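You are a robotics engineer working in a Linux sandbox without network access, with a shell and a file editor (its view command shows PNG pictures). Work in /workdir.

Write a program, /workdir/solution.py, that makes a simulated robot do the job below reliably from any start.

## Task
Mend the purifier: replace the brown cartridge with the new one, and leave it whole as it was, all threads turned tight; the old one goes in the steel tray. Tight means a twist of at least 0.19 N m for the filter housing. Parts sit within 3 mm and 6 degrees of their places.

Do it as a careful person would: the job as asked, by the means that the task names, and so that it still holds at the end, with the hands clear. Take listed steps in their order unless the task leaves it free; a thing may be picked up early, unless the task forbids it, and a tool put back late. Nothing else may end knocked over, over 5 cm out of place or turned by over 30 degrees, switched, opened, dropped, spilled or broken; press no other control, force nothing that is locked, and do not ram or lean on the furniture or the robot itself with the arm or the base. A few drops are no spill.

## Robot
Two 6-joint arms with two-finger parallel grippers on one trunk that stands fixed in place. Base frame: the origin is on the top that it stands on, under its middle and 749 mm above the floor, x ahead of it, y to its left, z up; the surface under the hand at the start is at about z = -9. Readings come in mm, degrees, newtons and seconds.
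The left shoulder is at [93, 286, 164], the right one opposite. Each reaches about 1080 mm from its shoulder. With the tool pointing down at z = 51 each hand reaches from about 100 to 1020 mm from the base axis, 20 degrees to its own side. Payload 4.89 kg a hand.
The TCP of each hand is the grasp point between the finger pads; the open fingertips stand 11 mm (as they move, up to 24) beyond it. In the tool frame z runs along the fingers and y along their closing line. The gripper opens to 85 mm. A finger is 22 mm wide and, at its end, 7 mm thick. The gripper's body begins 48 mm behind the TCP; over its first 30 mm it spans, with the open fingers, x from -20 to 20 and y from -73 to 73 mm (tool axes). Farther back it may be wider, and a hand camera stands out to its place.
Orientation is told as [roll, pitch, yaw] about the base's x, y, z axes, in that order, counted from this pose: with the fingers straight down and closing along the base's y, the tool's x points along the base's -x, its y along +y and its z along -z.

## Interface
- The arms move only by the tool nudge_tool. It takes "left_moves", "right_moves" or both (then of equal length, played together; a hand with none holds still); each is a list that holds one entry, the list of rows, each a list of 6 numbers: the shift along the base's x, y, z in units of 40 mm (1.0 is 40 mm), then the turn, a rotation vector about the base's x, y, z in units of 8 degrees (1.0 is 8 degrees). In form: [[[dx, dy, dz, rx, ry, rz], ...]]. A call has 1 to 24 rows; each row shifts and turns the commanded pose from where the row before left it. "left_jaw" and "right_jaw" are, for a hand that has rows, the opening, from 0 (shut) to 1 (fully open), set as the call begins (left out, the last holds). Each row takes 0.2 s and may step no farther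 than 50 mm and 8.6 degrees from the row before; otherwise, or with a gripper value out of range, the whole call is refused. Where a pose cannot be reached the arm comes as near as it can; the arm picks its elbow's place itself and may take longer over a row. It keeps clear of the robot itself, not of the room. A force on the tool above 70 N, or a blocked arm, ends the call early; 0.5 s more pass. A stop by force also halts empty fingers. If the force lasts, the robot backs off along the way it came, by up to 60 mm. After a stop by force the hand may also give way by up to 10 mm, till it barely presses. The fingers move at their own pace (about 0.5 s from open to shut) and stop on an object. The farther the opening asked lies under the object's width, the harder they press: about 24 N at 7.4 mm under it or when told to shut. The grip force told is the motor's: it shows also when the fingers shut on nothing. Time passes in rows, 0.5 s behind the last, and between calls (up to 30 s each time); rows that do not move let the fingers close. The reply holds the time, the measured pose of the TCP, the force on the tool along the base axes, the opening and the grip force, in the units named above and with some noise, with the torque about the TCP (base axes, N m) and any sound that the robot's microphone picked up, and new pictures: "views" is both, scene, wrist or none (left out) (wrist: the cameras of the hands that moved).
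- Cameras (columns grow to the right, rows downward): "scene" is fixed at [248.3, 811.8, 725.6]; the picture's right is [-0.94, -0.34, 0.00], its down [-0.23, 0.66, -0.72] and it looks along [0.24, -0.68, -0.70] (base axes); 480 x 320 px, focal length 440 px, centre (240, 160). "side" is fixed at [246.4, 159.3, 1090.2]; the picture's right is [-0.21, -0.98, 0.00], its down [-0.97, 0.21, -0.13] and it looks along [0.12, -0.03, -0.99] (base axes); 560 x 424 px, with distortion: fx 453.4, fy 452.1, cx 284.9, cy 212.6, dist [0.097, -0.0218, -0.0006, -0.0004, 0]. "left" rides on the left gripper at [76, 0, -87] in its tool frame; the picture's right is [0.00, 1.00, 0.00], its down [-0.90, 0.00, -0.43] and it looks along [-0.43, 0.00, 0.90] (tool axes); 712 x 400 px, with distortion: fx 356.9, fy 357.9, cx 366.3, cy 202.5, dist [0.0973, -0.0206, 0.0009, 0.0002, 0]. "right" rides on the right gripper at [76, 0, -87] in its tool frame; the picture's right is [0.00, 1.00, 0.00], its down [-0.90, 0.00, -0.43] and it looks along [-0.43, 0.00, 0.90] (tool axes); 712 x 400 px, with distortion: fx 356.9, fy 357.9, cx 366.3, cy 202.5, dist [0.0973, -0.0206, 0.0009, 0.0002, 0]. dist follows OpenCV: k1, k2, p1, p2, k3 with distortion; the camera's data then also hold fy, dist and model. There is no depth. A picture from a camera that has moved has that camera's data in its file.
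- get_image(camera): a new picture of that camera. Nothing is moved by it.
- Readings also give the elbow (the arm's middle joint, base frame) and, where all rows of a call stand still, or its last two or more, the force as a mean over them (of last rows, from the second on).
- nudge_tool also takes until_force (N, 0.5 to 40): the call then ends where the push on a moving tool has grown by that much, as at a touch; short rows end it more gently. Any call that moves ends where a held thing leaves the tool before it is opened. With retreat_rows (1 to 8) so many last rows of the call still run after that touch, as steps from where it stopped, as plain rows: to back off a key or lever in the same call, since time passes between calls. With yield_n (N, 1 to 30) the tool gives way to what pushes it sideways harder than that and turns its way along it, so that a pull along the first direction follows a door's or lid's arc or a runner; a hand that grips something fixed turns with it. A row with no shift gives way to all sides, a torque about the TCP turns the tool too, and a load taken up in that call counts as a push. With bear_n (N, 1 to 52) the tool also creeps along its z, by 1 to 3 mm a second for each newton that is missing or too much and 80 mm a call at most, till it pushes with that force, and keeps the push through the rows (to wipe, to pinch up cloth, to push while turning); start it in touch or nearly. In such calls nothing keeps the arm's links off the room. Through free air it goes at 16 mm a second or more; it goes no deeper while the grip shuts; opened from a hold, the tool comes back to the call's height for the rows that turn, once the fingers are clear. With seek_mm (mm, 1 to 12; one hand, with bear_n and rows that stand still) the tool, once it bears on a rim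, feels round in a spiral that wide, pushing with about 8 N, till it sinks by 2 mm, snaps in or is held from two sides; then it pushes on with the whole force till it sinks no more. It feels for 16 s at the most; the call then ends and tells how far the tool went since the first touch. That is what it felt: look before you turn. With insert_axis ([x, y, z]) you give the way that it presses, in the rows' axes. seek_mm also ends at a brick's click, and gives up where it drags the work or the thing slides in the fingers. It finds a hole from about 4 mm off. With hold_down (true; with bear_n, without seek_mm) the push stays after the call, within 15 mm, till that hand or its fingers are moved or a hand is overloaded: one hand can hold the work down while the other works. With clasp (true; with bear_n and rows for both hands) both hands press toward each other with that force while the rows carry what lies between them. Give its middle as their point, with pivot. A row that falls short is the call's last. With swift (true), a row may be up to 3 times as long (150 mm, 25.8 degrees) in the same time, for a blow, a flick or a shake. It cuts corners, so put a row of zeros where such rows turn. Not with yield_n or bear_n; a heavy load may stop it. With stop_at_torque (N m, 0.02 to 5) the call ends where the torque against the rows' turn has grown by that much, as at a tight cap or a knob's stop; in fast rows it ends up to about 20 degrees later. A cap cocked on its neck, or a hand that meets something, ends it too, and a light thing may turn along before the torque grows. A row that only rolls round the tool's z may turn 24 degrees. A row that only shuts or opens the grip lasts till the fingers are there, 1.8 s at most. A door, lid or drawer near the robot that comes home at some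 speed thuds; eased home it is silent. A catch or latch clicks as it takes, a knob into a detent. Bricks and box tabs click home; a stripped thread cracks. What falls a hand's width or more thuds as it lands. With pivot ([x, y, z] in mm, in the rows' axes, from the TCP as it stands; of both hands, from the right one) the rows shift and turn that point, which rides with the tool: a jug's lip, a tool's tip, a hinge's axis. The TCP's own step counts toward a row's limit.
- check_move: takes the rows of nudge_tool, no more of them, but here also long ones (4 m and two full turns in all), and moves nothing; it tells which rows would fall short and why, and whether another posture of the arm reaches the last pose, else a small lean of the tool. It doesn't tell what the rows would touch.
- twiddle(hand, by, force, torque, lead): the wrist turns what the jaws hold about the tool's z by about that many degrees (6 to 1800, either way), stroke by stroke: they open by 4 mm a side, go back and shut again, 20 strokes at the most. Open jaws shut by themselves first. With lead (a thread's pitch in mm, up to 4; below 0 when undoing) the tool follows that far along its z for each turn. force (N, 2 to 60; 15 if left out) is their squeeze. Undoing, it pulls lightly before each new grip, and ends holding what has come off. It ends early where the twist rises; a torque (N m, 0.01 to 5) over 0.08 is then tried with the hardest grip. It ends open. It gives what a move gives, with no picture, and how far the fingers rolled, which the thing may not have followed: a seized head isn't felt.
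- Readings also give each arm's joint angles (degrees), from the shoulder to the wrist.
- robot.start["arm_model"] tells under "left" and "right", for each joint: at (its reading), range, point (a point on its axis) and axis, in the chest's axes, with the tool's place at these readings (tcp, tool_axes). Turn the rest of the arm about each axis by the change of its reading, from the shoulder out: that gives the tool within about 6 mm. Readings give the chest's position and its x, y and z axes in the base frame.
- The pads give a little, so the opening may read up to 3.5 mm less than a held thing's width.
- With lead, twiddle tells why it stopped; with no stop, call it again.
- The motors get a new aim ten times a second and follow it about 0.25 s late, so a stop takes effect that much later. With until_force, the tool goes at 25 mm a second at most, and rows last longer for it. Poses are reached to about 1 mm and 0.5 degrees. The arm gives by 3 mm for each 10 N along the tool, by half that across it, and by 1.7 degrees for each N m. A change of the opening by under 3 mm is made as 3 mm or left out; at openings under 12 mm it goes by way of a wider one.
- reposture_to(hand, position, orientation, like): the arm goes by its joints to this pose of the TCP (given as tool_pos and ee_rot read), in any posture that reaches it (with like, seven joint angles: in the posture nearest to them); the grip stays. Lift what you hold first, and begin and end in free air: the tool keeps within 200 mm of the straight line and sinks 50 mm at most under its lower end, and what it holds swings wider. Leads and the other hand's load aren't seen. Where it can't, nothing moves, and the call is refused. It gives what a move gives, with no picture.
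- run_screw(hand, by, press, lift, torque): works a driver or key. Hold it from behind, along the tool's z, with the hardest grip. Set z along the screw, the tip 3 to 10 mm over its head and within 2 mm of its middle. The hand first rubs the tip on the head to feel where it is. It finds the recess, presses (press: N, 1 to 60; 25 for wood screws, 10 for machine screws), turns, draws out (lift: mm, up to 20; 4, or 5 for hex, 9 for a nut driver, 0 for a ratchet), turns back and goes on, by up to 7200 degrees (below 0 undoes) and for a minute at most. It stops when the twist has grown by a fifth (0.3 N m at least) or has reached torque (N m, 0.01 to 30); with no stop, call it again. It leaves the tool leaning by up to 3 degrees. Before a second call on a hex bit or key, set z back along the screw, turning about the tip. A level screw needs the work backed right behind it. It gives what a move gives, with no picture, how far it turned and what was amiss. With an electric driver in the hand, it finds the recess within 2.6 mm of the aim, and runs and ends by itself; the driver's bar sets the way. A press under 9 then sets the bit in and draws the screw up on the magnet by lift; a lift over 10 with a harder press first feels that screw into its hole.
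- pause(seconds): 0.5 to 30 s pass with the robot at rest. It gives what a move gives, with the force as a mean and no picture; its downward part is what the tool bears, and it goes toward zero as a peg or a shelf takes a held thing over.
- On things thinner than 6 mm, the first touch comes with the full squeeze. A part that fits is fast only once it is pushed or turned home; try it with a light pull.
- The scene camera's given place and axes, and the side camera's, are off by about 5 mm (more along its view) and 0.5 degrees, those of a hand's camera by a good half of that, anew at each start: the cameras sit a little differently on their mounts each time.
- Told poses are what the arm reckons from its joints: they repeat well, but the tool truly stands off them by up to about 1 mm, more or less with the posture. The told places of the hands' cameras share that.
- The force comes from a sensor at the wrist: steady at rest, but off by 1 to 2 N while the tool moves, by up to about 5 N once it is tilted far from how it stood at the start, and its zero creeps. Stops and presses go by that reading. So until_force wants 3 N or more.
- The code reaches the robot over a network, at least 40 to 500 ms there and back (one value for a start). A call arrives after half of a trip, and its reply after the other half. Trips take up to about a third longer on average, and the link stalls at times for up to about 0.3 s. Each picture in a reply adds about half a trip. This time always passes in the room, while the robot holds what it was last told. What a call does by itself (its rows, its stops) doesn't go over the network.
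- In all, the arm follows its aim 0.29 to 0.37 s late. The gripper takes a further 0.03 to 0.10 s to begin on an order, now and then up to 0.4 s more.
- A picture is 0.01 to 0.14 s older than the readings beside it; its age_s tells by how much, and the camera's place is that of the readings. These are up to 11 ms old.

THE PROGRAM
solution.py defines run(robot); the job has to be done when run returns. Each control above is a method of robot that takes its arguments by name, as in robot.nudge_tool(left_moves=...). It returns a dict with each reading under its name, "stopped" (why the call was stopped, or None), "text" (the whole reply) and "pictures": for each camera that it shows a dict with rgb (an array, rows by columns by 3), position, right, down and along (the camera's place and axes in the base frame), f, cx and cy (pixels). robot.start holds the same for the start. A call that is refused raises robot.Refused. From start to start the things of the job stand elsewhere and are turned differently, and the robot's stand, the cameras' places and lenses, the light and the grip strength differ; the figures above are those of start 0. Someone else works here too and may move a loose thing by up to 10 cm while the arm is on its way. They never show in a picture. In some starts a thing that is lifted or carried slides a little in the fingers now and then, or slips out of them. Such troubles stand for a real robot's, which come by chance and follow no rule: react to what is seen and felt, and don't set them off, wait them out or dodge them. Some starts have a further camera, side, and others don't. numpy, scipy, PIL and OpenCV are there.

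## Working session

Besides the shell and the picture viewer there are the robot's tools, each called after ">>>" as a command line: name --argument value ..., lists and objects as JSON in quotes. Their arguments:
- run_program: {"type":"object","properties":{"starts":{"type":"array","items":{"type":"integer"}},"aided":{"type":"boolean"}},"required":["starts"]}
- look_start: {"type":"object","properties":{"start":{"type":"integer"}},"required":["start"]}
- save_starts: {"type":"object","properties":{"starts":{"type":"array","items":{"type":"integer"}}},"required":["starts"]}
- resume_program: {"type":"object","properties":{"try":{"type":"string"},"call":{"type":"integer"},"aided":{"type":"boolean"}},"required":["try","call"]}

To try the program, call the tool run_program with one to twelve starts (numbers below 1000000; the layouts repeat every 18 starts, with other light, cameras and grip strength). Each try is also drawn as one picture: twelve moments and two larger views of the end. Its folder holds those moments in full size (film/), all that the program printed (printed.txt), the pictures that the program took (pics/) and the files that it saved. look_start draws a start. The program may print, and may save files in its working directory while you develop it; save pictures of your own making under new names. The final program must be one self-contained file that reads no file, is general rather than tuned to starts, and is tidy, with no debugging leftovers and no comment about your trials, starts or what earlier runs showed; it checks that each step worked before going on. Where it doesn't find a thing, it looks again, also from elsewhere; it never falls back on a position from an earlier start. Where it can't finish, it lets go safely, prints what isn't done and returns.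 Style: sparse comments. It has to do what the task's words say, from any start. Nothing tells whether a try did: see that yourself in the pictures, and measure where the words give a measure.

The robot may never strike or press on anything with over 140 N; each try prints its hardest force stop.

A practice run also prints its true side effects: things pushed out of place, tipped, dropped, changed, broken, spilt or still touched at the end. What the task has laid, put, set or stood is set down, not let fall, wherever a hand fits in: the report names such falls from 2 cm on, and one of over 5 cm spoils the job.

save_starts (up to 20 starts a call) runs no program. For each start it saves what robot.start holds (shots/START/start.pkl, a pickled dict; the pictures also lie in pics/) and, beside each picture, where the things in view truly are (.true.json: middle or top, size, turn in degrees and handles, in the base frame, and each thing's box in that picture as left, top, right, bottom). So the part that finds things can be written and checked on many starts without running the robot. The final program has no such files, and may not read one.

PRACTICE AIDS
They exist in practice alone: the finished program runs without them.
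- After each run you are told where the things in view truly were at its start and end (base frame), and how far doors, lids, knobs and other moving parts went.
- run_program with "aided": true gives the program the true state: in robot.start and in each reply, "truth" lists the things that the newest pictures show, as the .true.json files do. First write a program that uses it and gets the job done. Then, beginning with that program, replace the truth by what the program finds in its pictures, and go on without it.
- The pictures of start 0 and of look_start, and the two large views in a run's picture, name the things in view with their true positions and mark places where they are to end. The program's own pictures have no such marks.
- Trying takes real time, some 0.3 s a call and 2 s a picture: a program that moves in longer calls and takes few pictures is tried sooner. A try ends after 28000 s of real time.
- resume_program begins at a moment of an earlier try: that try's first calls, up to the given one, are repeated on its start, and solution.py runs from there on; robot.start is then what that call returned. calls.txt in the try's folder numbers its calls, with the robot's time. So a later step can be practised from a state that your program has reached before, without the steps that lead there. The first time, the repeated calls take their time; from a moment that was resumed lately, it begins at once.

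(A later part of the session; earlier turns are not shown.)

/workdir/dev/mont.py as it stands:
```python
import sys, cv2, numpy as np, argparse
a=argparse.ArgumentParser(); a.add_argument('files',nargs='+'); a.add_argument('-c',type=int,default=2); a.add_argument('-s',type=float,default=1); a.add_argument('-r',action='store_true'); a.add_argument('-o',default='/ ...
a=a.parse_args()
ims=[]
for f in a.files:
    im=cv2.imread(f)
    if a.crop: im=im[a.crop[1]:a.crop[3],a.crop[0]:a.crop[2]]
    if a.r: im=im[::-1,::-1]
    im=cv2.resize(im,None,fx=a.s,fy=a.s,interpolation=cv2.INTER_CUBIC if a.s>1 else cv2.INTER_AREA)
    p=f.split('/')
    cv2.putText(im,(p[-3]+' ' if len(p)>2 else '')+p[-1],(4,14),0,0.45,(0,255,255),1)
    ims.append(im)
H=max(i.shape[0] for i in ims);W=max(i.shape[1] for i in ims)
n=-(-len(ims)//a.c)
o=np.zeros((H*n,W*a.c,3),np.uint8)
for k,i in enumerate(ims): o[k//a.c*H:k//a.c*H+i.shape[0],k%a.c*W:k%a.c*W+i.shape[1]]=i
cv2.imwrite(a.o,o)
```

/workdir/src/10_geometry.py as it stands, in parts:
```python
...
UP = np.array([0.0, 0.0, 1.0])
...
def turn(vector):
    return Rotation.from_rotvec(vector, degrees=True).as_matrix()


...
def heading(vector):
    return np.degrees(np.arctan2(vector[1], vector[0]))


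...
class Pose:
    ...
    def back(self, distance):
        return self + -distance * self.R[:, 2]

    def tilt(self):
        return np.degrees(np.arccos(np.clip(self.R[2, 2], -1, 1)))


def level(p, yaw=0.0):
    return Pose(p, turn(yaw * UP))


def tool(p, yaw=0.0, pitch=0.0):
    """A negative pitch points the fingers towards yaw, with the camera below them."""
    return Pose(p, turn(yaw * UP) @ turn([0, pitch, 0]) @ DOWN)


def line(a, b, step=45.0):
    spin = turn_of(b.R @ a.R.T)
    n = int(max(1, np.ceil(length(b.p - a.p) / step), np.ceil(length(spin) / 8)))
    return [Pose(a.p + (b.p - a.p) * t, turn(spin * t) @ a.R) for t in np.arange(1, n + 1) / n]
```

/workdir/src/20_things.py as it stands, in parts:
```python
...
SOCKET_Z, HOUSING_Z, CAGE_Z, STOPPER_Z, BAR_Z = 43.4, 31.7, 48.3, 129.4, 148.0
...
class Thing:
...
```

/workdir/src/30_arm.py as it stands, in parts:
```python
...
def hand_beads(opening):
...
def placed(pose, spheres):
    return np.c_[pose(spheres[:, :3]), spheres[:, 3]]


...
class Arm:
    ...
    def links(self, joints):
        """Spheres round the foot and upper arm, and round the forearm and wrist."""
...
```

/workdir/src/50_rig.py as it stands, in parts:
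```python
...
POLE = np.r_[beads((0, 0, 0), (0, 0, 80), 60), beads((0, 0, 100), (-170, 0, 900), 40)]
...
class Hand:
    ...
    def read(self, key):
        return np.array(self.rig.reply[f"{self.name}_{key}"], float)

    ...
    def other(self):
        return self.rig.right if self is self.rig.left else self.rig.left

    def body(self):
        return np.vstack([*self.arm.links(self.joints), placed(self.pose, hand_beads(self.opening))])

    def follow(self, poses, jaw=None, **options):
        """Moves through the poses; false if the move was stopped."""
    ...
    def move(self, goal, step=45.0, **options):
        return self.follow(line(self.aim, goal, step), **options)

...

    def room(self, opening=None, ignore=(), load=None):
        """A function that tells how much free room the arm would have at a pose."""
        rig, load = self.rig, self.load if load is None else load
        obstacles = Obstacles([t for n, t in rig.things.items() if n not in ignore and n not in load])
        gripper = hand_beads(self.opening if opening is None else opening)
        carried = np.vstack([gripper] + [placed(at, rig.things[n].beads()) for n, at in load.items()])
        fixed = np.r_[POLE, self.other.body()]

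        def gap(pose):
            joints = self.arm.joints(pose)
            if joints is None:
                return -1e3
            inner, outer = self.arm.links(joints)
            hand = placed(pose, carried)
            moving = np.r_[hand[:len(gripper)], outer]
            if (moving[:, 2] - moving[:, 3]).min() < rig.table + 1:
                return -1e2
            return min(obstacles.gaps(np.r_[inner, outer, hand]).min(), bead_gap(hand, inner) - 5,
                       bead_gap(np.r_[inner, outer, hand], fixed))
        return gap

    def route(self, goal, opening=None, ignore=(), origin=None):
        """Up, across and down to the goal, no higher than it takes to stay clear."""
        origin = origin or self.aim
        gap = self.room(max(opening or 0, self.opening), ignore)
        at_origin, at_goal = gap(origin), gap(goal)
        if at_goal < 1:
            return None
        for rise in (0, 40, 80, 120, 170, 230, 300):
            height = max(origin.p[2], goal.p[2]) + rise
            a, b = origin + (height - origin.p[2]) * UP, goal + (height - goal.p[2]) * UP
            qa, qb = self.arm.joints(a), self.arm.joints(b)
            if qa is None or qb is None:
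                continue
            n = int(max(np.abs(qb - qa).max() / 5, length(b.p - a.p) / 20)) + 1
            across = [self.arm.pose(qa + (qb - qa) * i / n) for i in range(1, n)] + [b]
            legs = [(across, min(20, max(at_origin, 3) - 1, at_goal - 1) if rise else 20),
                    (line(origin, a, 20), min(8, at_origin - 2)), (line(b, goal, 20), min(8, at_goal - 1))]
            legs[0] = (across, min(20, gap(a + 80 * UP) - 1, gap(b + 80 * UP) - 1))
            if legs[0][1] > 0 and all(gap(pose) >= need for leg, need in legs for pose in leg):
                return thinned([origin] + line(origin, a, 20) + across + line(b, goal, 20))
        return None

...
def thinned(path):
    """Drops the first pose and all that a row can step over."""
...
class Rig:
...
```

View /tmp/m.png

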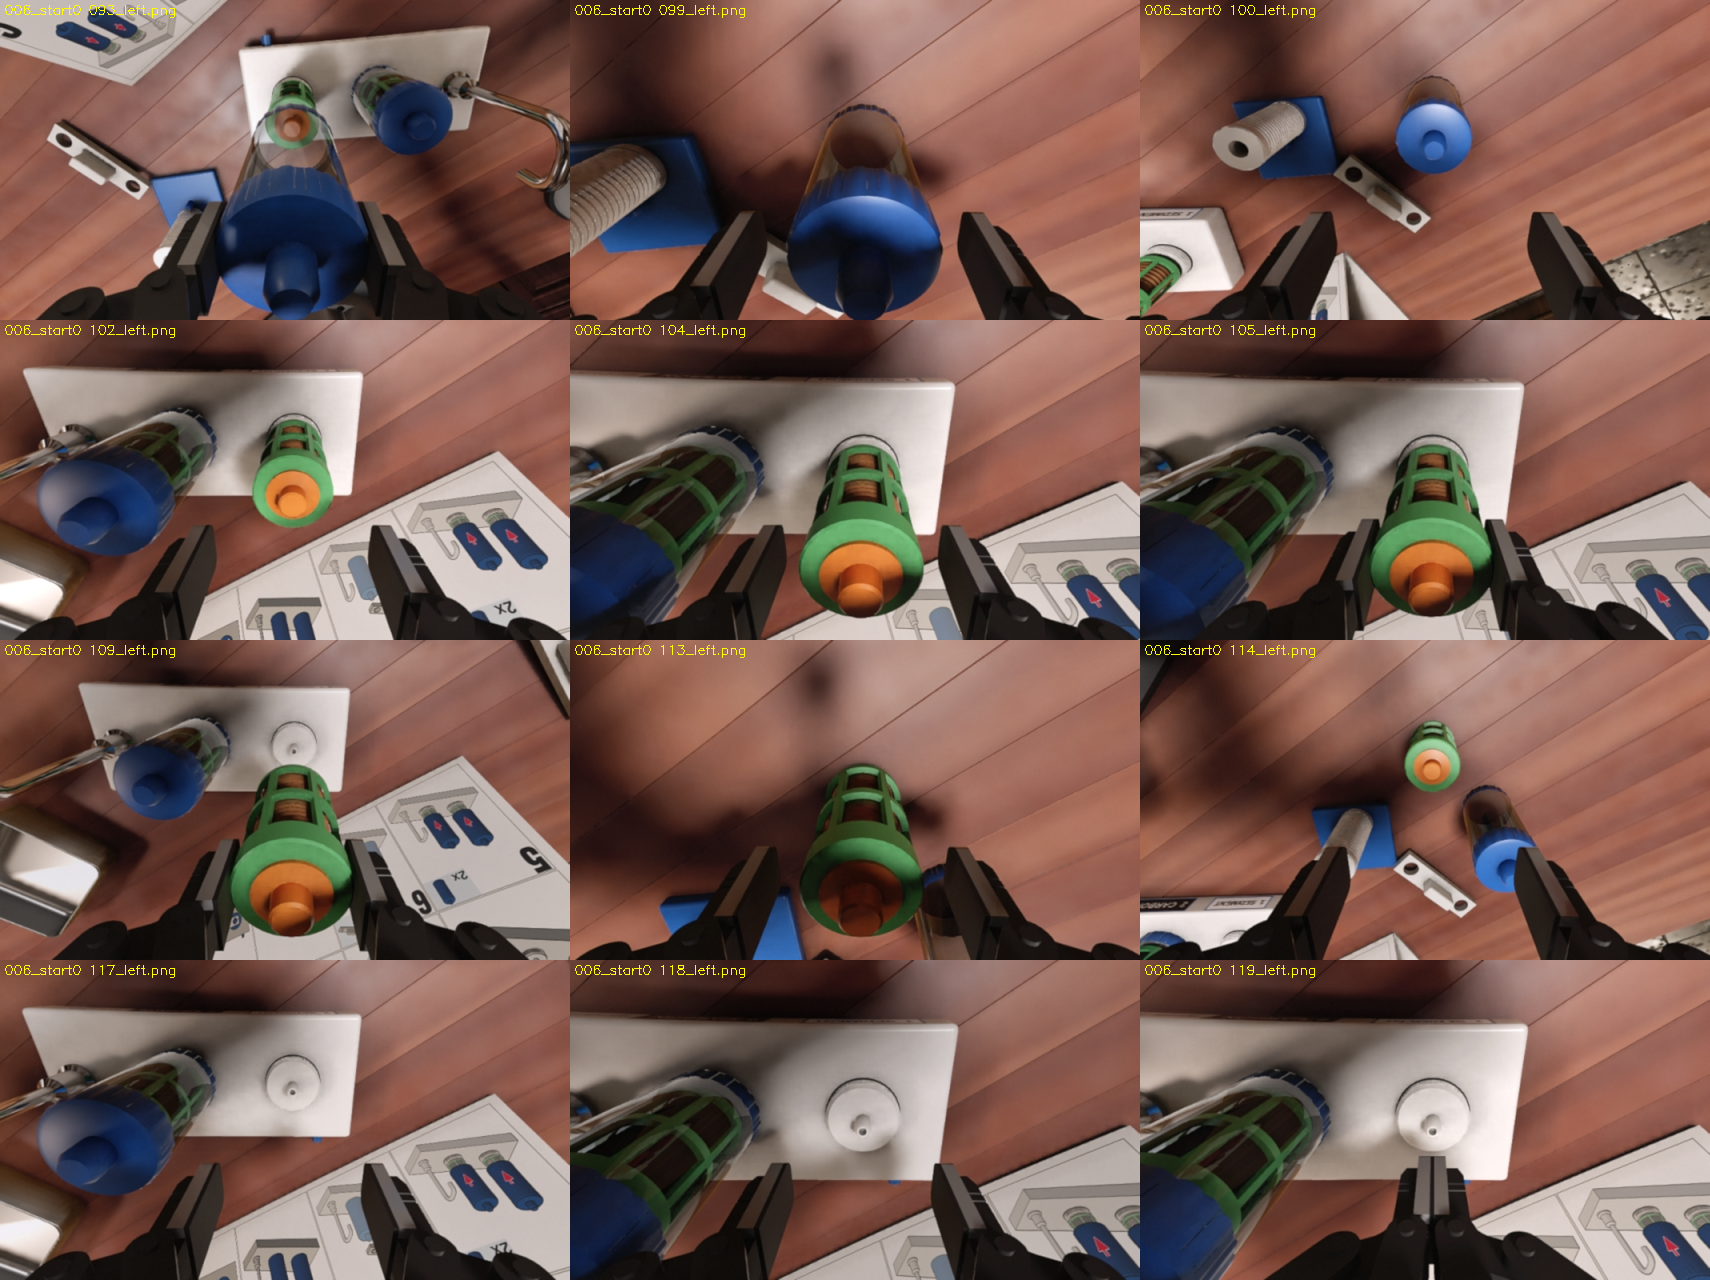

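```bash
cd /workdir && python3 -c "
import pickle,glob
for s in range(18,36):
    f=glob.glob(f'runs/0*_start{s}/data.pkl')[0]
    d=pickle.load(open(f,'rb')); T=d['truth']
    n=T['new cartridge']; b=T['brown cartridge']; p=T['purifier base']; st=T['peg stand']; t=T['steel tray']; l=T['purifier leaflet']
    print(s-18,'brown',b['centre'][:2],p['yaw'],'z',p['foot_top_z'][0],'new',n['centre'],n['size'],n['yaw'],n['tilt'],'stand',st['centre'][:2],st['yaw'],'tray',t['centre'][:2],t['yaw'],'leaf',l['centre'][:2],l['yaw'], [k for k in T if k not in ('new cartridge','brown cartridge','purifier base','peg stand','steel tray','purifier leaflet','carbon block','guard cage','locking bar','filter housing','scrap')])
print(d['start']['arm_model']['left']['range'])
"; cat runs/005_start0/calls.txt | cut -c1-200 | sed -n 20,50p; tail -30 runs/004_start0/printed.txt | cut -c1-250
```

```text
0 brown [390.0, 165.0] -135.0 z -9.0 new [382.0, 400.0, 45.0] [38.0, 38.0, 83.0] 5.0 0 stand [398.0, 379.0] -130.0 tray [281.0, -192.0] -83.0 leaf [586.0, 60.0] -103.0 []
1 brown [235.0, 189.0] -90.0 z -8.0 new [298.0, 413.0, 10.0] [38.0, 38.0, 83.0] 128.0 90 stand [205.0, 321.0] -76.0 tray [312.0, -238.0] -78.0 leaf [493.0, 6.0] -80.0 []
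2 brown [227.0, 176.0] -55.0 z -10.0 new [371.0, 389.0, 44.0] [38.0, 38.0, 83.0] 109.0 0 stand [336.0, 398.0] -76.0 tray [347.0, -154.0] -66.0 leaf [571.0, 52.0] -95.0 []
3 brown [290.0, 260.0] -99.0 z -9.0 new [358.0, 367.0, 10.0] [38.0, 38.0, 83.0] 42.0 90 stand [286.0, 474.0] -108.0 tray [398.0, -145.0] -119.0 leaf [569.0, 184.0] -79.0 []
4 brown [349.0, 81.0] -115.0 z -2.0 new [268.0, 454.0, 17.0] [38.0, 38.0, 83.0] -18.0 90 stand [356.0, 292.0] -114.0 tray [251.0, -293.0] -119.0 leaf [553.0, -55.0] -86.0 []
5 brown [252.0, 157.0] -89.0 z -3.0 new [358.0, 315.0, 51.0] [38.0, 38.0, 83.0] 160.0 0 stand [388.0, 351.0] -86.0 tray [217.0, -210.0] -74.0 leaf [543.0, 48.0] -114.0 []
6 brown [288.0, 92.0] -102.0 z -6.0 new [198.0, 248.0, 13.0] [38.0, 38.0, 83.0] 131.0 90 stand [309.0, 315.0] -112.0 tray [174.0, -256.0] -118.0 leaf [480.0, -138.0] -87.0 []
7 brown [224.0, 121.0] -69.0 z -9.0 new [201.0, 482.0, 9.0] [38.0, 38.0, 83.0] 24.0 90 stand [210.0, 364.0] -63.0 tray [256.0, -213.0] -42.0 leaf [492.0, 202.0] -76.0 []
8 brown [404.0, 200.0] -139.0 z -4.0 new [534.0, 291.0, 14.0] [38.0, 38.0, 83.0] -108.0 90 stand [449.0, 346.0] -109.0 tray [250.0, -223.0] -69.0 leaf [558.0, -8.0] -106.0 []
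9 brown [259.0, 155.0] -127.0 z -3.0 new [259.0, 297.0, 16.0] [38.0, 38.0, 83.0] -58.0 90 stand [334.0, 397.0] -86.0 tray [301.0, -197.0] -76.0 leaf [540.0, 176.0] -83.0 []
10 brown [297.0, 167.0] -74.0 z -9.0 new [354.0, 390.0, 45.0] [38.0, 38.0, 83.0] -123.0 0 stand [312.0, 423.0] -82.0 tray [387.0, -152.0] -81.0 leaf [591.0, 186.0] -88.0 []
11 brown [261.0, 168.0] -127.0 z -6.0 new [381.0, 482.0, 13.0] [38.0, 38.0, 83.0] -33.0 90 stand [288.0, 405.0] -121.0 tray [278.0, -211.0] -99.0 leaf [513.0, 44.0] -85.0 []
12 brown [265.0, 186.0] -81.0 z -7.0 new [381.0, 368.0, 46.0] [38.0, 38.0, 83.0] -162.0 0 stand [360.0, 328.0] -99.0 tray [362.0, -151.0] -73.0 leaf [587.0, 67.0] -84.0 []
13 brown [273.0, 28.0] -137.0 z -7.0 new [383.0, 255.0, 46.0] [38.0, 38.0, 83.0] -110.0 0 stand [391.0, 284.0] -91.0 tray [245.0, -358.0] -138.0 leaf [526.0, -123.0] -104.0 []
14 brown [362.0, 117.0] -134.0 z -5.0 new [468.0, 353.0, 13.0] [38.0, 38.0, 83.0] -126.0 90 stand [348.0, 393.0] -127.0 tray [263.0, -206.0] -103.0 leaf [552.0, 27.0] -104.0 []
15 brown [362.0, 69.0] -151.0 z -7.0 new [403.0, 270.0, 47.0] [38.0, 38.0, 83.0] -4.0 0 stand [440.0, 259.0] -78.0 tray [184.0, -267.0] -69.0 leaf [549.0, -43.0] -104.0 []
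16 brown [230.0, 257.0] -52.0 z -2.0 new [356.0, 434.0, 52.0] [38.0, 38.0, 83.0] 161.0 0 stand [312.0, 420.0] -104.0 tray [269.0, -185.0] -89.0 leaf [536.0, 83.0] -84.0 []
17 brown [252.0, 283.0] -80.0 z 0.0 new [215.0, 534.0, 18.0] [38.0, 38.0, 83.0] -125.0 90 stand [321.0, 447.0] -88.0 tray [286.0, -119.0] -119.0 leaf [586.0, 74.0] -81.0 []
[[-170.0, 170.0], [-95.0, 112.0], [0.0, 0.0], [2.0, 164.0], [-66.0, 273.0], [-170.0, 170.0], [-175.0, 175.0]]
20 32.5 s nudge_tool
21 34.3 s nudge_tool
22 35.8 s nudge_tool
23 37.4 s nudge_tool
24 38.9 s nudge_tool
25 40.4 s nudge_tool
26 41.9 s nudge_tool
27 44.0 s nudge_tool
28 46.1 s nudge_tool
29 48.3 s nudge_tool
30 50.4 s nudge_tool
31 52.5 s nudge_tool
32 54.7 s nudge_tool
33 56.8 s nudge_tool
34 58.9 s nudge_tool
35 60.5 s nudge_tool
36 63.7 s nudge_tool
37 65.5 s nudge_tool
38 67.0 s nudge_tool
39 69.5 s nudge_tool
40 72.0 s nudge_tool
41 74.5 s nudge_tool
42 77.1 s nudge_tool
43 79.6 s nudge_tool
44 82.1 s nudge_tool
45 83.4 s nudge_tool
46 84.6 s nudge_tool
47 87.7 s nudge_tool
48 89.5 s nudge_tool
49 91.0 s nudge_tool
50 93.5 s nudge_tool
     filter housing [322.0, 98.0, 89.0] [56.0, 56.0, 133.0] yaw -135.0 tilt 0 [23.0, 156.0]
 t 46.1 [389.7, 164.7, 136.5] [0.1, 0.0, -61.3] F [-1.2, 0.1, 3.7] T [0.0, -0.08, -0.03] op 55.9 23.7 q [19.0, -5.0, 0.0, 127.2, 122.2, 90.0, -42.2]
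     purifier base [337.0, 112.0, 84.0] [260.0, 110.0, 186.0] yaw -135.0 tilt 0 [-9.0, 177.0]
     filter housing [390.0, 165.0, 90.0] [56.0, 56.0, 133.0] yaw -62.0 tilt 0 [23.0, 156.0]
     filter housing [322.0, 98.0, 89.0] [56.0, 56.0, 133.0] yaw -135.0 tilt 0 [23.0, 156.0]
 t 48.3 [389.7, 164.7, 136.7] [0.1, 0.0, -29.1] F [-1.3, 0.8, 5.7] T [-0.08, 0.04, -0.04] op 55.9 23.5 q [19.0, -5.0, 0.0, 127.1, 122.2, 90.1, -10.1]
     purifier base [337.0, 112.0, 84.0] [260.0, 110.0, 186.0] yaw -135.0 tilt 0 [-9.0, 177.0]
     filter housing [390.0, 165.0, 90.0] [56.0, 56.0, 133.0] yaw -30.0 tilt 0 [23.0, 156.0]
     filter housing [322.0, 98.0, 89.0] [56.0, 56.0, 133.0] yaw -135.0 tilt 0 [23.0, 156.0]
 t 50.4 [389.7, 164.7, 136.9] [0.0, -0.1, 2.6] F [-0.6, -3.1, 5.4] T [0.0, 0.0, -0.03] op 55.9 23.6 q [19.0, -5.0, 0.0, 127.1, 122.1, 90.1, 21.7]
     purifier base [337.0, 112.0, 84.0] [260.0, 110.0, 186.0] yaw -135.0 tilt 0 [-9.0, 177.0]
     filter housing [390.0, 165.0, 90.0] [56.0, 56.0, 133.0] yaw 2.0 tilt 0 [24.0, 157.0]
     filter housing [322.0, 98.0, 89.0] [56.0, 56.0, 133.0] yaw -135.0 tilt 0 [23.0, 156.0]
 t 52.5 [389.9, 164.9, 137.3] [0.0, -0.1, 35.0] F [-0.5, -3.3, 5.1] T [0.02, -0.01, -0.03] op 55.9 23.7 q [19.0, -5.0, 0.0, 127.1, 122.0, 90.1, 54.0]
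     purifier base [337.0, 112.0, 84.0] [260.0, 110.0, 186.0] yaw -135.0 tilt 0 [-9.0, 177.0]
     filter housing [390.0, 165.0, 90.0] [56.0, 56.0, 133.0] yaw 34.0 tilt 0 [24.0, 157.0]
     filter housing [322.0, 98.0, 89.0] [56.0, 56.0, 133.0] yaw -135.0 tilt 0 [23.0, 156.0]
 t 54.7 [389.9, 164.9, 137.6] [0.1, 0.0, 67.0] F [-0.6, -2.3, 4.7] T [-0.11, 0.02, -0.04] op 55.9 23.3 q [19.0, -5.0, 0.0, 127.0, 121.9, 90.0, 86.0]
     purifier base [337.0, 112.0, 84.0] [260.0, 110.0, 186.0] yaw -135.0 tilt 0 [-9.0, 177.0]
     filter housing [390.0, 165.0, 91.0] [56.0, 56.0, 133.0] yaw 66.0 tilt 0 [24.0, 157.0]
     filter housing [322.0, 98.0, 89.0] [56.0, 56.0, 133.0] yaw -135.0 tilt 0 [23.0, 156.0]
 t 56.8 [390.0, 164.9, 137.8] [0.1, 0.0, 98.7] F [-1.6, -2.7, 7.7] T [0.04, -0.01, -0.03] op 55.9 23.4 q [19.0, -5.0, 0.0, 127.0, 121.9, 89.9, 117.7]
     purifier base [337.0, 112.0, 84.0] [260.0, 110.0, 186.0] yaw -135.0 tilt 0 [-9.0, 177.0]
     filter housing [390.0, 165.0, 91.0] [56.0, 56.0, 133.0] yaw 98.0 tilt 0 [24.0, 157.0]
     filter housing [322.0, 98.0, 89.0] [56.0, 56.0, 133.0] yaw -135.0 tilt 0 [23.0, 156.0]
 t 58.9 [390.0, 164.6, 138.2] [0.1, 0.1, 130.6] F [-1.5, -2.9, 7.6] T [0.08, -0.03, -0.05] op 55.9 24.0 q [18.9, -5.1, 0.0, 127.1, 122.0, 89.9, 149.5]
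     purifier base [337.0, 112.0, 84.0] [260.0, 110.0, 186.0] yaw -135.0 tilt 0 [-9.0, 177.0]
     filter housing [390.0, 165.0, 91.0] [56.0, 56.0, 133.0] yaw 130.0 tilt 0 [24.0, 157.0]
     filter housing [322.0, 98.0, 89.0] [56.0, 56.0, 133.0] yaw -135.0 tilt 0 [23.0, 156.0]
   | left joints allow a turn about the tool's z of: [320.0, -20.0]
```

```bash
cd /workdir && python3 - <<'E'
import pickle,glob,cv2,numpy as np
ims=[]
for s in (19,21,22,24,25,26,27,29,32,35):
    d=pickle.load(open(glob.glob(f'runs/0*_start{s}/data.pkl')[0],'rb')); n=d['truth']['new cartridge']
    vs=[v for v in d['views'] if v['tag']=='new'] or [d['views'][2]]*2
    for v in (vs[0],vs[-1]):
        p=v['pic']; R=np.c_[p['right'],p['down'],p['along']]
        def pr(X):
            return cv2.projectPoints(((np.array(X,float)-p['position'])@R).reshape(-1,3),np.zeros(3),np.zeros(3),np.array([[p['f'],0,p['cx']],[0,p['fy'],p['cy']],[0,0,1]]),p['dist'])[0].reshape(-1,2)
        c=np.array(n['centre']); a=np.radians(n['yaw']); e=np.array([np.cos(a),np.sin(a),0])
        u=pr([c,c+45*e,c+60*e]); im=p['rgb'][...,::-1].copy()
        cv2.line(im,tuple(u[1].astype(int)),tuple(u[2].astype(int)),(0,255,0),1)
        im=cv2.getRectSubPix(im,(170,170),tuple(map(float,u[0]))); im=cv2.resize(im,None,fx=1.7,fy=1.7,interpolation=cv2.INTER_CUBIC); cv2.putText(im,str(s),(3,15),0,.5,(0,255,255)); ims.append(im)
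cv2.imwrite('/tmp/m.png',np.vstack([np.hstack(ims[i:i+5]) for i in range(0,20,5)]))
E
```

```text
(no output)
```

View /tmp/m.png

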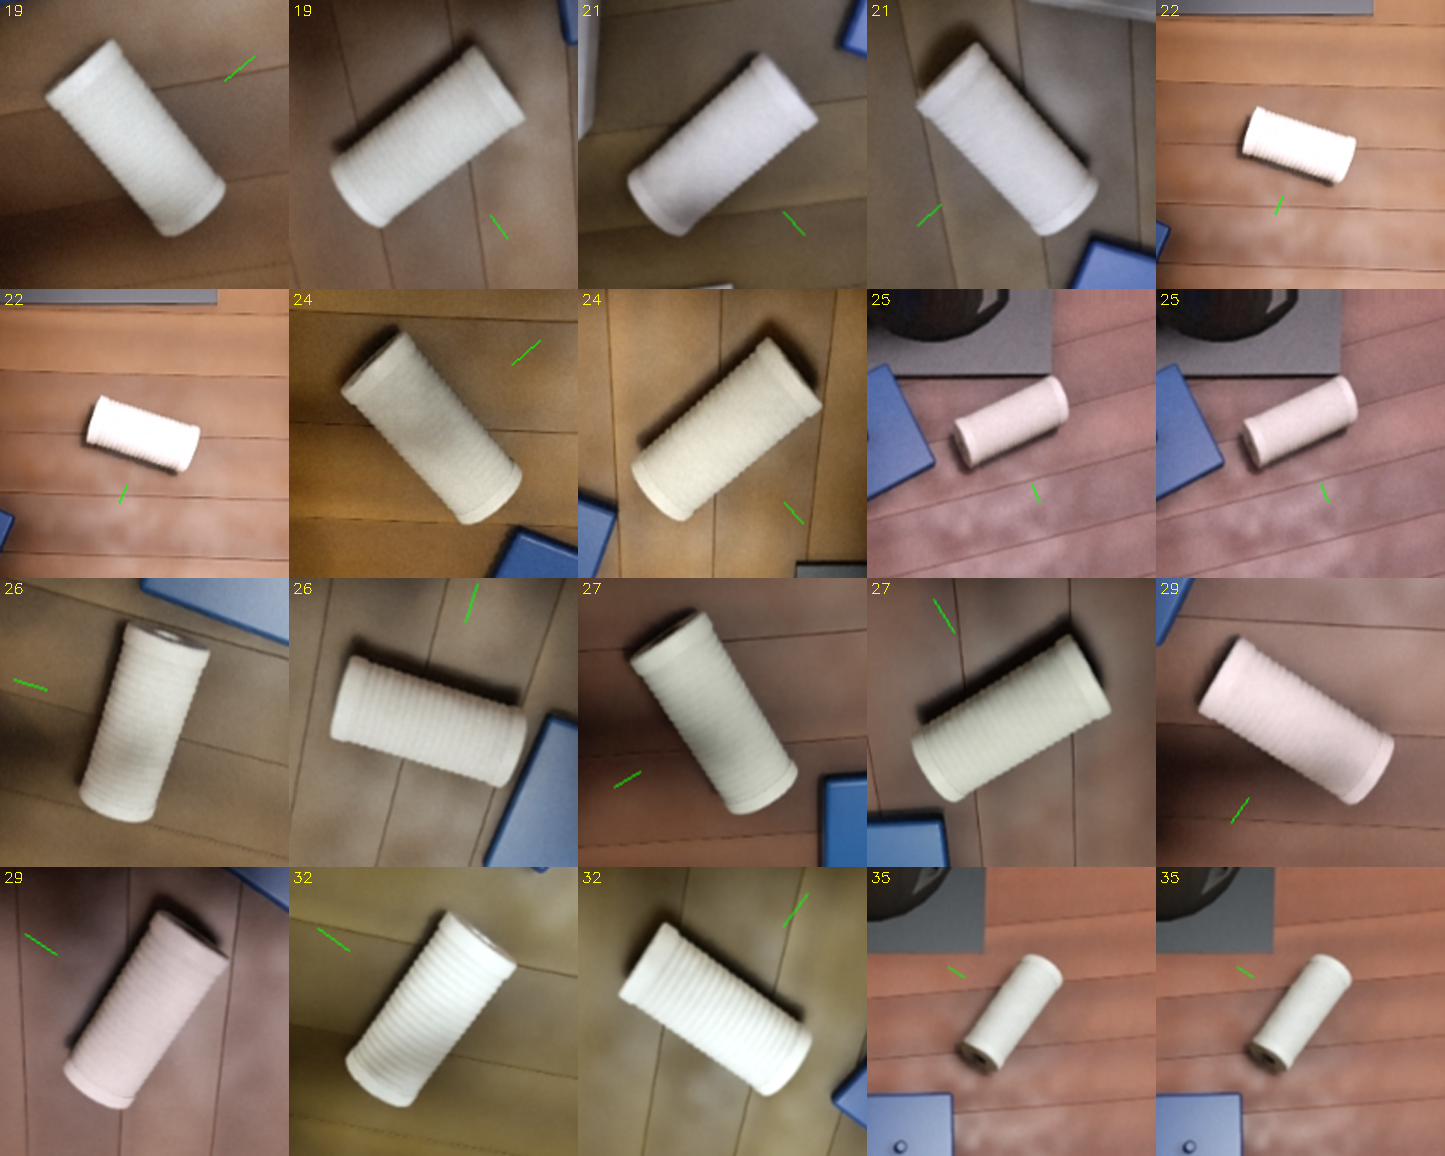

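```bash
cd /workdir && python3 - <<'E'
import re
s=open('src/50_rig.py').read()
s=s.replace('''    def body(self):
        return np.vstack([*self.arm.links(self.joints), placed(self.pose, hand_beads(self.opening))])
''','''    def body(self, pose=None, opening=None):
        joints = self.joints if pose is None else self.arm.joints(pose)
        gripper = placed(pose or self.pose, hand_beads(opening or self.opening))
        return np.vstack([*self.arm.links(joints), gripper])
''')
s=s.replace('''    def room(self, opening=None, ignore=(), load=None):''','''    def touch(self, goal, step, force=4.0):
        """Moves towards the goal; true if something was met on the way."""
        return not self.move(goal, step, until_force=force)

    def roll(self, angle, step=24.0, rise=0.0, **options):
        """Turns the upright tool anticlockwise, as seen from above."""
        n = int(np.ceil(abs(angle) / step))
        poses = [Pose(self.aim.p + rise * t * UP, self.aim.R @ turn(-angle * t * UP))
                 for t in np.arange(1, n + 1) / n]
        return self.follow(poses, **options)

    def feel(self):
        self.rig.reply = self.rig.robot.pause(seconds=0.5)
        return self.read("wrist_force"), self.read("wrist_torque")

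    def room(self, opening=None, ignore=(), load=None, other=None):''')
s=s.replace("fixed = np.r_[POLE, self.other.body()]","fixed = np.r_[POLE, self.other.body() if other is None else other]")
s=s.replace('''            legs = [(across, min(20, max(at_origin, 3) - 1, at_goal - 1) if rise else 20),
                    (line(origin, a, 20), min(8, at_origin - 2)), (line(b, goal, 20), min(8, at_goal - 1))]
            legs[0] = (across, min(20, gap(a + 80 * UP) - 1, gap(b + 80 * UP) - 1))
            if legs[0][1] > 0 and all(gap(pose) >= need for leg, need in legs for pose in leg):
                return thinned([origin] + line(origin, a, 20) + across + line(b, goal, 20))
''','''            legs = [(line(origin, a, 20), min(8, at_origin - 2)),
                    (across, max(1, min(20, gap(a + 80 * UP) - 2, gap(b + 80 * UP) - 2))),
                    (line(b, goal, 20), min(8, at_goal - 1))]
            if all(gap(pose) >= need for leg, need in legs for pose in leg):
                return thinned([origin] + [pose for leg, _ in legs for pose in leg])
''')
open('src/50_rig.py','w').write(s)
E
cat > dev/offline.py <<'E'
import pickle,glob,sys,numpy as np
def load(parts='10 20 30 50'):
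    src=''.join(open(glob.glob(f'/workdir/src/{p}_*')[0]).read() for p in parts.split())
    open('/tmp/lib.py','w').write(src); sys.path.insert(0,'/tmp')
def data(s): return pickle.load(open(glob.glob(f'/workdir/runs/0*_start{s}/data.pkl')[0],'rb'))
E
cat > dev/t_plan.py <<'E'
from offline import *; load()
from lib import *
class Fake: pass
def world(d):
    r=Fake(); r.start=d['start']; rig=Rig(r); T=d['truth']
    b=T['brown cartridge']; pb=T['purifier base']; z=pb['foot_top_z'][0]; rig.table=z
    P=level(b['centre'][:2]+[z],pb['yaw']); th=rig.things
    th['purifier']=Thing('purifier',P)
    l=T['purifier leaflet']; th['leaflet']=Thing('leaflet',level(l['centre'][:2]+[z],l['yaw'])*Pose((0,-95,0),turn([-27.5,0,0])))
    for k,n in (('stand','peg stand'),('tray','steel tray')): th[k]=Thing(k,level(T[n]['centre'][:2]+[z],T[n]['yaw']))
    n=T['new cartridge']; th['new']=Thing('new',level(n['centre'],n['yaw'])*Pose(R=turn([n['tilt'],0,0]))*Pose((0,0,-41.5)))
    return rig
for s in range(18,36):
    rig=world(data(s)); P=rig.things['purifier'].pose; yaw=heading(P.R[:,0])
    far=np.array([[0,0,5000,1.]])
    out=[]
    for H in (rig.left,rig.right):
        g=H.room(66,other=far)
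        for dy in range(-105,106,15):
            for pitch in (-55,-65,-75):
                hold=tool(P((0,0,103)),yaw+dy,pitch).back(4)
                a=min(g(hold),g(hold.back(60)))
                if a<3: continue
                g2=H.other.room(30,other=H.body(hold,46))
                b=max((g2(tool(P((0,0,158.4)),yaw+dy+180+e)),e) for e in (-30,0,30))
                out.append((H.name[0],dy,pitch,round(a),round(b[0]),b[1]))
    out.sort(key=lambda o:-min(o[3],o[4]*2))
    print(s-18,len(out),out[:4])
    N=rig.things['new'].pose
    if N.tilt()>45:
        g=rig.left.room(58,ignore=['new'],other=far); o=[]
        for end in (1,-1):
            c=N((0,0,41.5+end*15)); h=heading(N.R[:,2]*end)
            for th in (15,30,45):
                for cam in (0,1):
                    p=tool(c,h+180*cam,th*(1-2*cam)).back(9)
                    o.append((end,th,cam,round(g(p)),round(g(p.back(80))),round(g(p+100*UP))))
        print('   ',[x for x in o if min(x[3:])>0])
E
cd dev && time python3 t_plan.py
```

```text
0 20 [('l', 15, -75, 33, 17, -30), ('l', 0, -65, 31, 13, -30), ('l', 15, -65, 47, 13, -30), ('l', 30, -65, 29, 13, 30)]
1 10 [('l', -60, -65, 27, 13, -30), ('l', -45, -65, 33, 13, -30), ('l', -30, -65, 26, 13, 30), ('l', -60, -55, 27, 10, -30)]
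    [(1, 15, 0, 38, 38, 38), (1, 30, 0, 38, 38, 38), (1, 45, 0, 38, 38, 38)]
2 14 [('l', -75, -65, 23, 13, 30), ('l', -75, -55, 22, 10, 30), ('r', 45, -55, 18, 8, 30), ('l', -90, -65, 12, 13, -30)]
3 9 [('l', -45, -55, 28, 10, -30), ('l', -30, -55, 29, 10, -30), ('l', -15, -55, 29, 10, -30), ('r', -90, -55, 11, 10, -30)]
    [(1, 15, 0, 6, 56, 77), (1, 15, 1, 6, 50, 70), (1, 30, 0, 1, 37, 69), (1, 30, 1, 1, 16, 49)]
4 27 [('l', 0, -75, 32, 17, -30), ('l', 0, -65, 45, 13, -30), ('l', 15, -65, 40, 13, 30), ('l', 30, -65, 40, 13, -30)]
    [(-1, 15, 0, 17, 42, 38), (-1, 15, 1, 84, 93, 73), (-1, 30, 0, 39, 81, 63), (-1, 30, 1, 96, 115, 72), (-1, 45, 0, 67, 122, 68)]
5 20 [('l', -60, -65, 26, 13, 30), ('l', -75, -65, 23, 13, -30), ('l', -75, -55, 22, 10, 30), ('l', -60, -55, 27, 10, -30)]
6 28 [('l', -15, -75, 33, 17, 30), ('l', 0, -75, 27, 17, -30), ('l', -45, -65, 33, 13, 30), ('l', -30, -65, 40, 13, -30)]
    [(1, 30, 0, 5, 32, 23), (1, 30, 1, 18, 57, 23), (1, 45, 0, 16, 51, 16), (-1, 30, 0, 45, 76, 91), (-1, 30, 1, 45, 65, 91)]
7 20 [('l', -45, -65, 23, 13, 30), ('l', 60, -65, 23, 13, 30), ('l', -60, -65, 22, 13, -30), ('l', -75, -55, 22, 10, 30)]
    []
8 17 [('l', 45, -65, 28, 13, 30), ('l', 60, -65, 27, 13, 30), ('l', 30, -65, 24, 13, 30), ('l', -15, -55, 30, 10, -30)]
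    [(1, 15, 0, 26, 72, 73), (1, 15, 1, 26, 72, 73), (1, 30, 0, 22, 58, 73), (1, 30, 1, 22, 58, 73), (-1, 15, 0, 8, 20, 46), (-1, 15, 1, 8, 20, 31), (-1, 45, 0, 4, 20, 16)]
9 22 [('l', 0, -65, 40, 13, 30), ('l', 0, -75, 22, 17, -30), ('l', 15, -65, 21, 13, -30), ('l', -30, -55, 28, 10, -30)]
    [(-1, 15, 0, 31, 65, 61), (-1, 15, 1, 31, 74, 96), (-1, 30, 0, 27, 63, 83), (-1, 30, 1, 27, 40, 86), (-1, 45, 0, 20, 39, 87)]
10 25 [('l', -60, -65, 27, 13, -30), ('l', -75, -55, 22, 10, -30), ('l', -60, -55, 27, 10, 30), ('l', -45, -55, 31, 10, -30)]
11 11 [('l', 0, -75, 39, 17, -30), ('l', 15, -75, 30, 17, -30), ('l', 0, -65, 47, 13, 30), ('l', 15, -65, 41, 13, -30)]
    [(1, 15, 0, 43, 78, 94), (1, 15, 1, 43, 78, 94), (-1, 15, 0, 72, 94, 94), (-1, 15, 1, 72, 94, 94), (-1, 30, 0, 72, 94, 94), (-1, 30, 1, 72, 94, 94), (-1, 45, 0, 72, 94, 94)]
12 16 [('l', -75, -55, 22, 10, -30), ('l', -60, -55, 27, 10, 30), ('r', -75, -55, 22, 10, -30), ('l', -60, -65, 19, 13, 30)]
13 33 [('l', 0, -75, 39, 17, -30), ('l', -15, -75, 33, 17, 30), ('l', 15, -75, 27, 17, -30), ('l', -15, -65, 47, 13, 30)]
14 21 [('l', 15, -75, 33, 17, -30), ('l', 0, -65, 28, 13, -30), ('l', 15, -65, 47, 13, 30), ('l', 30, -65, 40, 13, 30)]
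    [(1, 15, 0, 46, 79, 109), (1, 15, 1, 46, 79, 109), (1, 30, 0, 39, 65, 109), (1, 30, 1, 24, 65, 109), (-1, 15, 0, 64, 75, 102), (-1, 15, 1, 6, 8, 35), (-1, 30, 0, 15, 11, 60)]
15 20 [('l', 15, -65, 26, 13, -30), ('l', 15, -55, 41, 10, 30), ('l', 30, -55, 27, 10, -30), ('l', 75, -55, 22, 10, -30)]
16 8 [('l', -90, -55, 11, 10, 30), ('l', 90, -55, 11, 4, -30), ('l', -75, -55, 10, 1, 0), ('r', 60, -55, 27, -37, 30)]
17 5 [('l', -60, -55, 27, 10, 30), ('l', -45, -55, 25, 9, 0), ('r', -90, -55, 11, 10, -30), ('r', 90, -55, 5, -42, 30)]
    [(-1, 30, 0, 50, 69, 67), (-1, 30, 1, 16, 69, 67), (-1, 45, 0, 36, 53, 78)]
real	0m2.069s
user	0m2.176s
sys	0m0.088s
```

```bash
cd /workdir/dev && cat > t_plan2.py <<'E'
exec(open('t_plan.py').read().split('for s in range')[0])
for s,shift in ((25,0),(25,(-13,-15,0)),(21,0),(35,0),(22,0),(19,0)):
  for stack in (0,1):
    rig=world(data(s)); P=rig.things['purifier'].pose
    if stack: rig.things['housing']=Thing('housing',P+HOUSING_Z*UP); rig.things['bar']=Thing('bar',P*Pose((47.5,0,BAR_Z)))
    N=rig.things['new'].pose+np.array(shift)
    for H in (rig.left,rig.right):
        rest=tool((380,-380,380)) if H is rig.left else tool((500,430,380))
        g=H.room(56,ignore=['new'],other=H.other.body(rest,85)); o=[]
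        for end in (1,-1):
            c=N((0,0,41.5+end*15)); h=heading(N.R[:,2]*end)
            for th in (0,15,30,45):
                for cam in (0,1):
                  for phi in (0,-15,15):
                    p=tool(c,h+180*cam,th*(1-2*cam)); p=Pose(c,turn(N.R[:,2]*phi)@p.R).back(13)
                    o.append((end,th,cam,phi,round(g(p)),round(g(p.back(80))),round(g(p+100*UP))))
        print(s-18,stack,H.name,sorted([x for x in o if min(x[4:])>0],key=lambda x:-min(x[4:]))[:6])
E
python3 t_plan2.py; cd ..; python3 dev/mont.py runs/010_start25/pics/000_scene.png runs/010_start25/pics/010_left.png runs/010_start21/pics/000_scene.png runs/010_start21/pics/010_left.png -c 2
```

```text
7 0 left [(-1, 15, 1, -15, 23, 23, 9)]
7 0 right [(1, 15, 0, -15, 28, 42, 29), (1, 15, 1, -15, 28, 42, 29), (1, 45, 0, 0, 24, 47, 33), (1, 15, 0, 0, 4, 21, 14), (1, 15, 1, 0, 4, 21, 14), (1, 30, 0, 0, 4, 37, 31)]
7 1 left [(-1, 15, 1, -15, 23, 23, 9)]
7 1 right [(1, 15, 0, -15, 28, 42, 29), (1, 15, 1, -15, 28, 42, 29), (1, 15, 0, 0, 4, 21, 14), (1, 15, 1, 0, 4, 21, 14), (1, 30, 0, 0, 4, 37, 31), (1, 30, 1, 0, 4, 37, 31)]
7 0 left []
7 0 right [(1, 15, 0, -15, 18, 41, 28), (1, 15, 1, -15, 18, 41, 28), (1, 45, 0, 0, 15, 32, 16)]
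7 1 left []
7 1 right [(1, 15, 0, -15, 18, 41, 28), (1, 15, 1, -15, 18, 41, 28)]
3 0 left [(-1, 0, 0, -15, 38, 58, 84), (-1, 0, 1, -15, 38, 79, 96), (-1, 15, 0, -15, 38, 78, 90), (-1, 15, 1, -15, 38, 78, 90), (-1, 30, 0, -15, 38, 42, 51), (-1, 0, 0, 0, 29, 74, 92)]
3 0 right [(-1, 0, 0, 0, 29, 65, 55), (-1, 0, 1, 0, 29, 65, 55), (-1, 15, 0, 0, 33, 25, 35), (-1, 15, 1, 0, 33, 25, 35), (-1, 0, 0, 15, 19, 58, 61), (-1, 0, 1, 15, 19, 58, 61)]
3 1 left [(-1, 0, 0, -15, 38, 58, 61), (-1, 0, 1, -15, 38, 78, 61), (-1, 15, 0, -15, 38, 48, 55), (-1, 15, 1, -15, 38, 48, 55), (-1, 30, 0, -15, 38, 39, 39), (-1, 0, 0, 0, 29, 45, 51)]
3 1 right [(-1, 0, 0, 0, 29, 45, 51), (-1, 0, 1, 0, 29, 45, 51), (-1, 15, 0, 0, 33, 25, 35), (-1, 15, 1, 0, 33, 25, 35), (-1, 0, 0, 15, 19, 14, 35), (-1, 0, 1, 15, 19, 14, 35)]
17 0 left [(-1, 15, 0, 15, 56, 68, 71), (-1, 15, 1, 15, 52, 68, 71), (-1, 30, 0, 0, 50, 71, 68), (-1, 0, 0, 15, 56, 69, 48), (-1, 0, 1, 15, 56, 69, 48), (1, 0, 0, 15, 59, 66, 44)]
17 0 right [(-1, 45, 0, 0, 25, 50, 58), (-1, 15, 0, -15, 7, 19, 9), (-1, 15, 1, -15, 7, 19, 9)]
17 1 left [(-1, 45, 0, 0, 37, 54, 37), (1, 0, 0, 15, 21, 17, 21), (1, 0, 1, 15, 21, 17, 21), (1, 15, 0, 15, 24, 46, 16), (1, 15, 1, 15, 41, 46, 16), (-1, 30, 0, 0, 13, 32, 13)]
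17 1 right [(-1, 45, 0, 0, 18, 50, 58), (-1, 15, 0, -15, 7, 19, 9), (-1, 15, 1, -15, 7, 19, 9)]
4 0 left [(-1, 15, 1, -15, 99, 131, 99), (-1, 30, 1, -15, 103, 139, 93), (-1, 0, 1, -15, 91, 117, 81), (-1, 30, 0, -15, 80, 130, 93), (-1, 15, 1, 0, 84, 94, 74), (-1, 30, 1, 0, 98, 116, 73)]
4 0 right [(1, 15, 1, -15, 52, 63, 54), (1, 0, 1, -15, 45, 55, 46), (1, 30, 1, -15, 33, 39, 42), (1, 0, 1, 0, 15, 15, 15), (1, 15, 1, 0, 9, 20, 26)]
4 1 left [(-1, 15, 1, -15, 99, 131, 99), (-1, 30, 1, -15, 103, 139, 93), (-1, 0, 1, -15, 91, 117, 81), (-1, 30, 0, -15, 80, 130, 93), (-1, 15, 1, 0, 84, 94, 74), (-1, 30, 1, 0, 98, 116, 73)]
4 1 right [(1, 15, 1, -15, 52, 63, 54), (1, 0, 1, -15, 45, 55, 46), (1, 30, 1, -15, 19, 39, 42), (1, 0, 1, 0, 15, 15, 15), (1, 15, 1, 0, 9, 20, 26)]
1 0 left [(1, 0, 0, 0, 38, 38, 38), (1, 0, 0, 15, 38, 38, 38), (1, 0, 1, 15, 38, 38, 38), (1, 15, 0, 0, 38, 38, 38), (1, 15, 0, 15, 38, 38, 38), (1, 15, 1, -15, 38, 38, 38)]
1 0 right [(1, 0, 0, 0, 38, 39, 39), (1, 0, 1, 0, 38, 39, 39), (-1, 0, 0, 0, 34, 35, 36), (-1, 0, 0, 15, 34, 67, 64), (-1, 0, 1, 0, 34, 35, 36), (-1, 0, 1, 15, 34, 62, 62)]
1 1 left [(1, 0, 0, 0, 38, 38, 38), (1, 0, 0, 15, 38, 38, 38), (1, 0, 1, 15, 38, 38, 38), (1, 15, 0, 0, 38, 38, 38), (1, 15, 0, 15, 38, 38, 38), (1, 15, 1, -15, 38, 38, 38)]
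1 1 right [(1, 0, 0, 0, 38, 39, 39), (1, 0, 1, 0, 38, 39, 39), (-1, 0, 0, 0, 34, 35, 36), (-1, 0, 0, 15, 34, 67, 64), (-1, 0, 1, 0, 34, 35, 36), (-1, 0, 1, 15, 34, 62, 62)]
```

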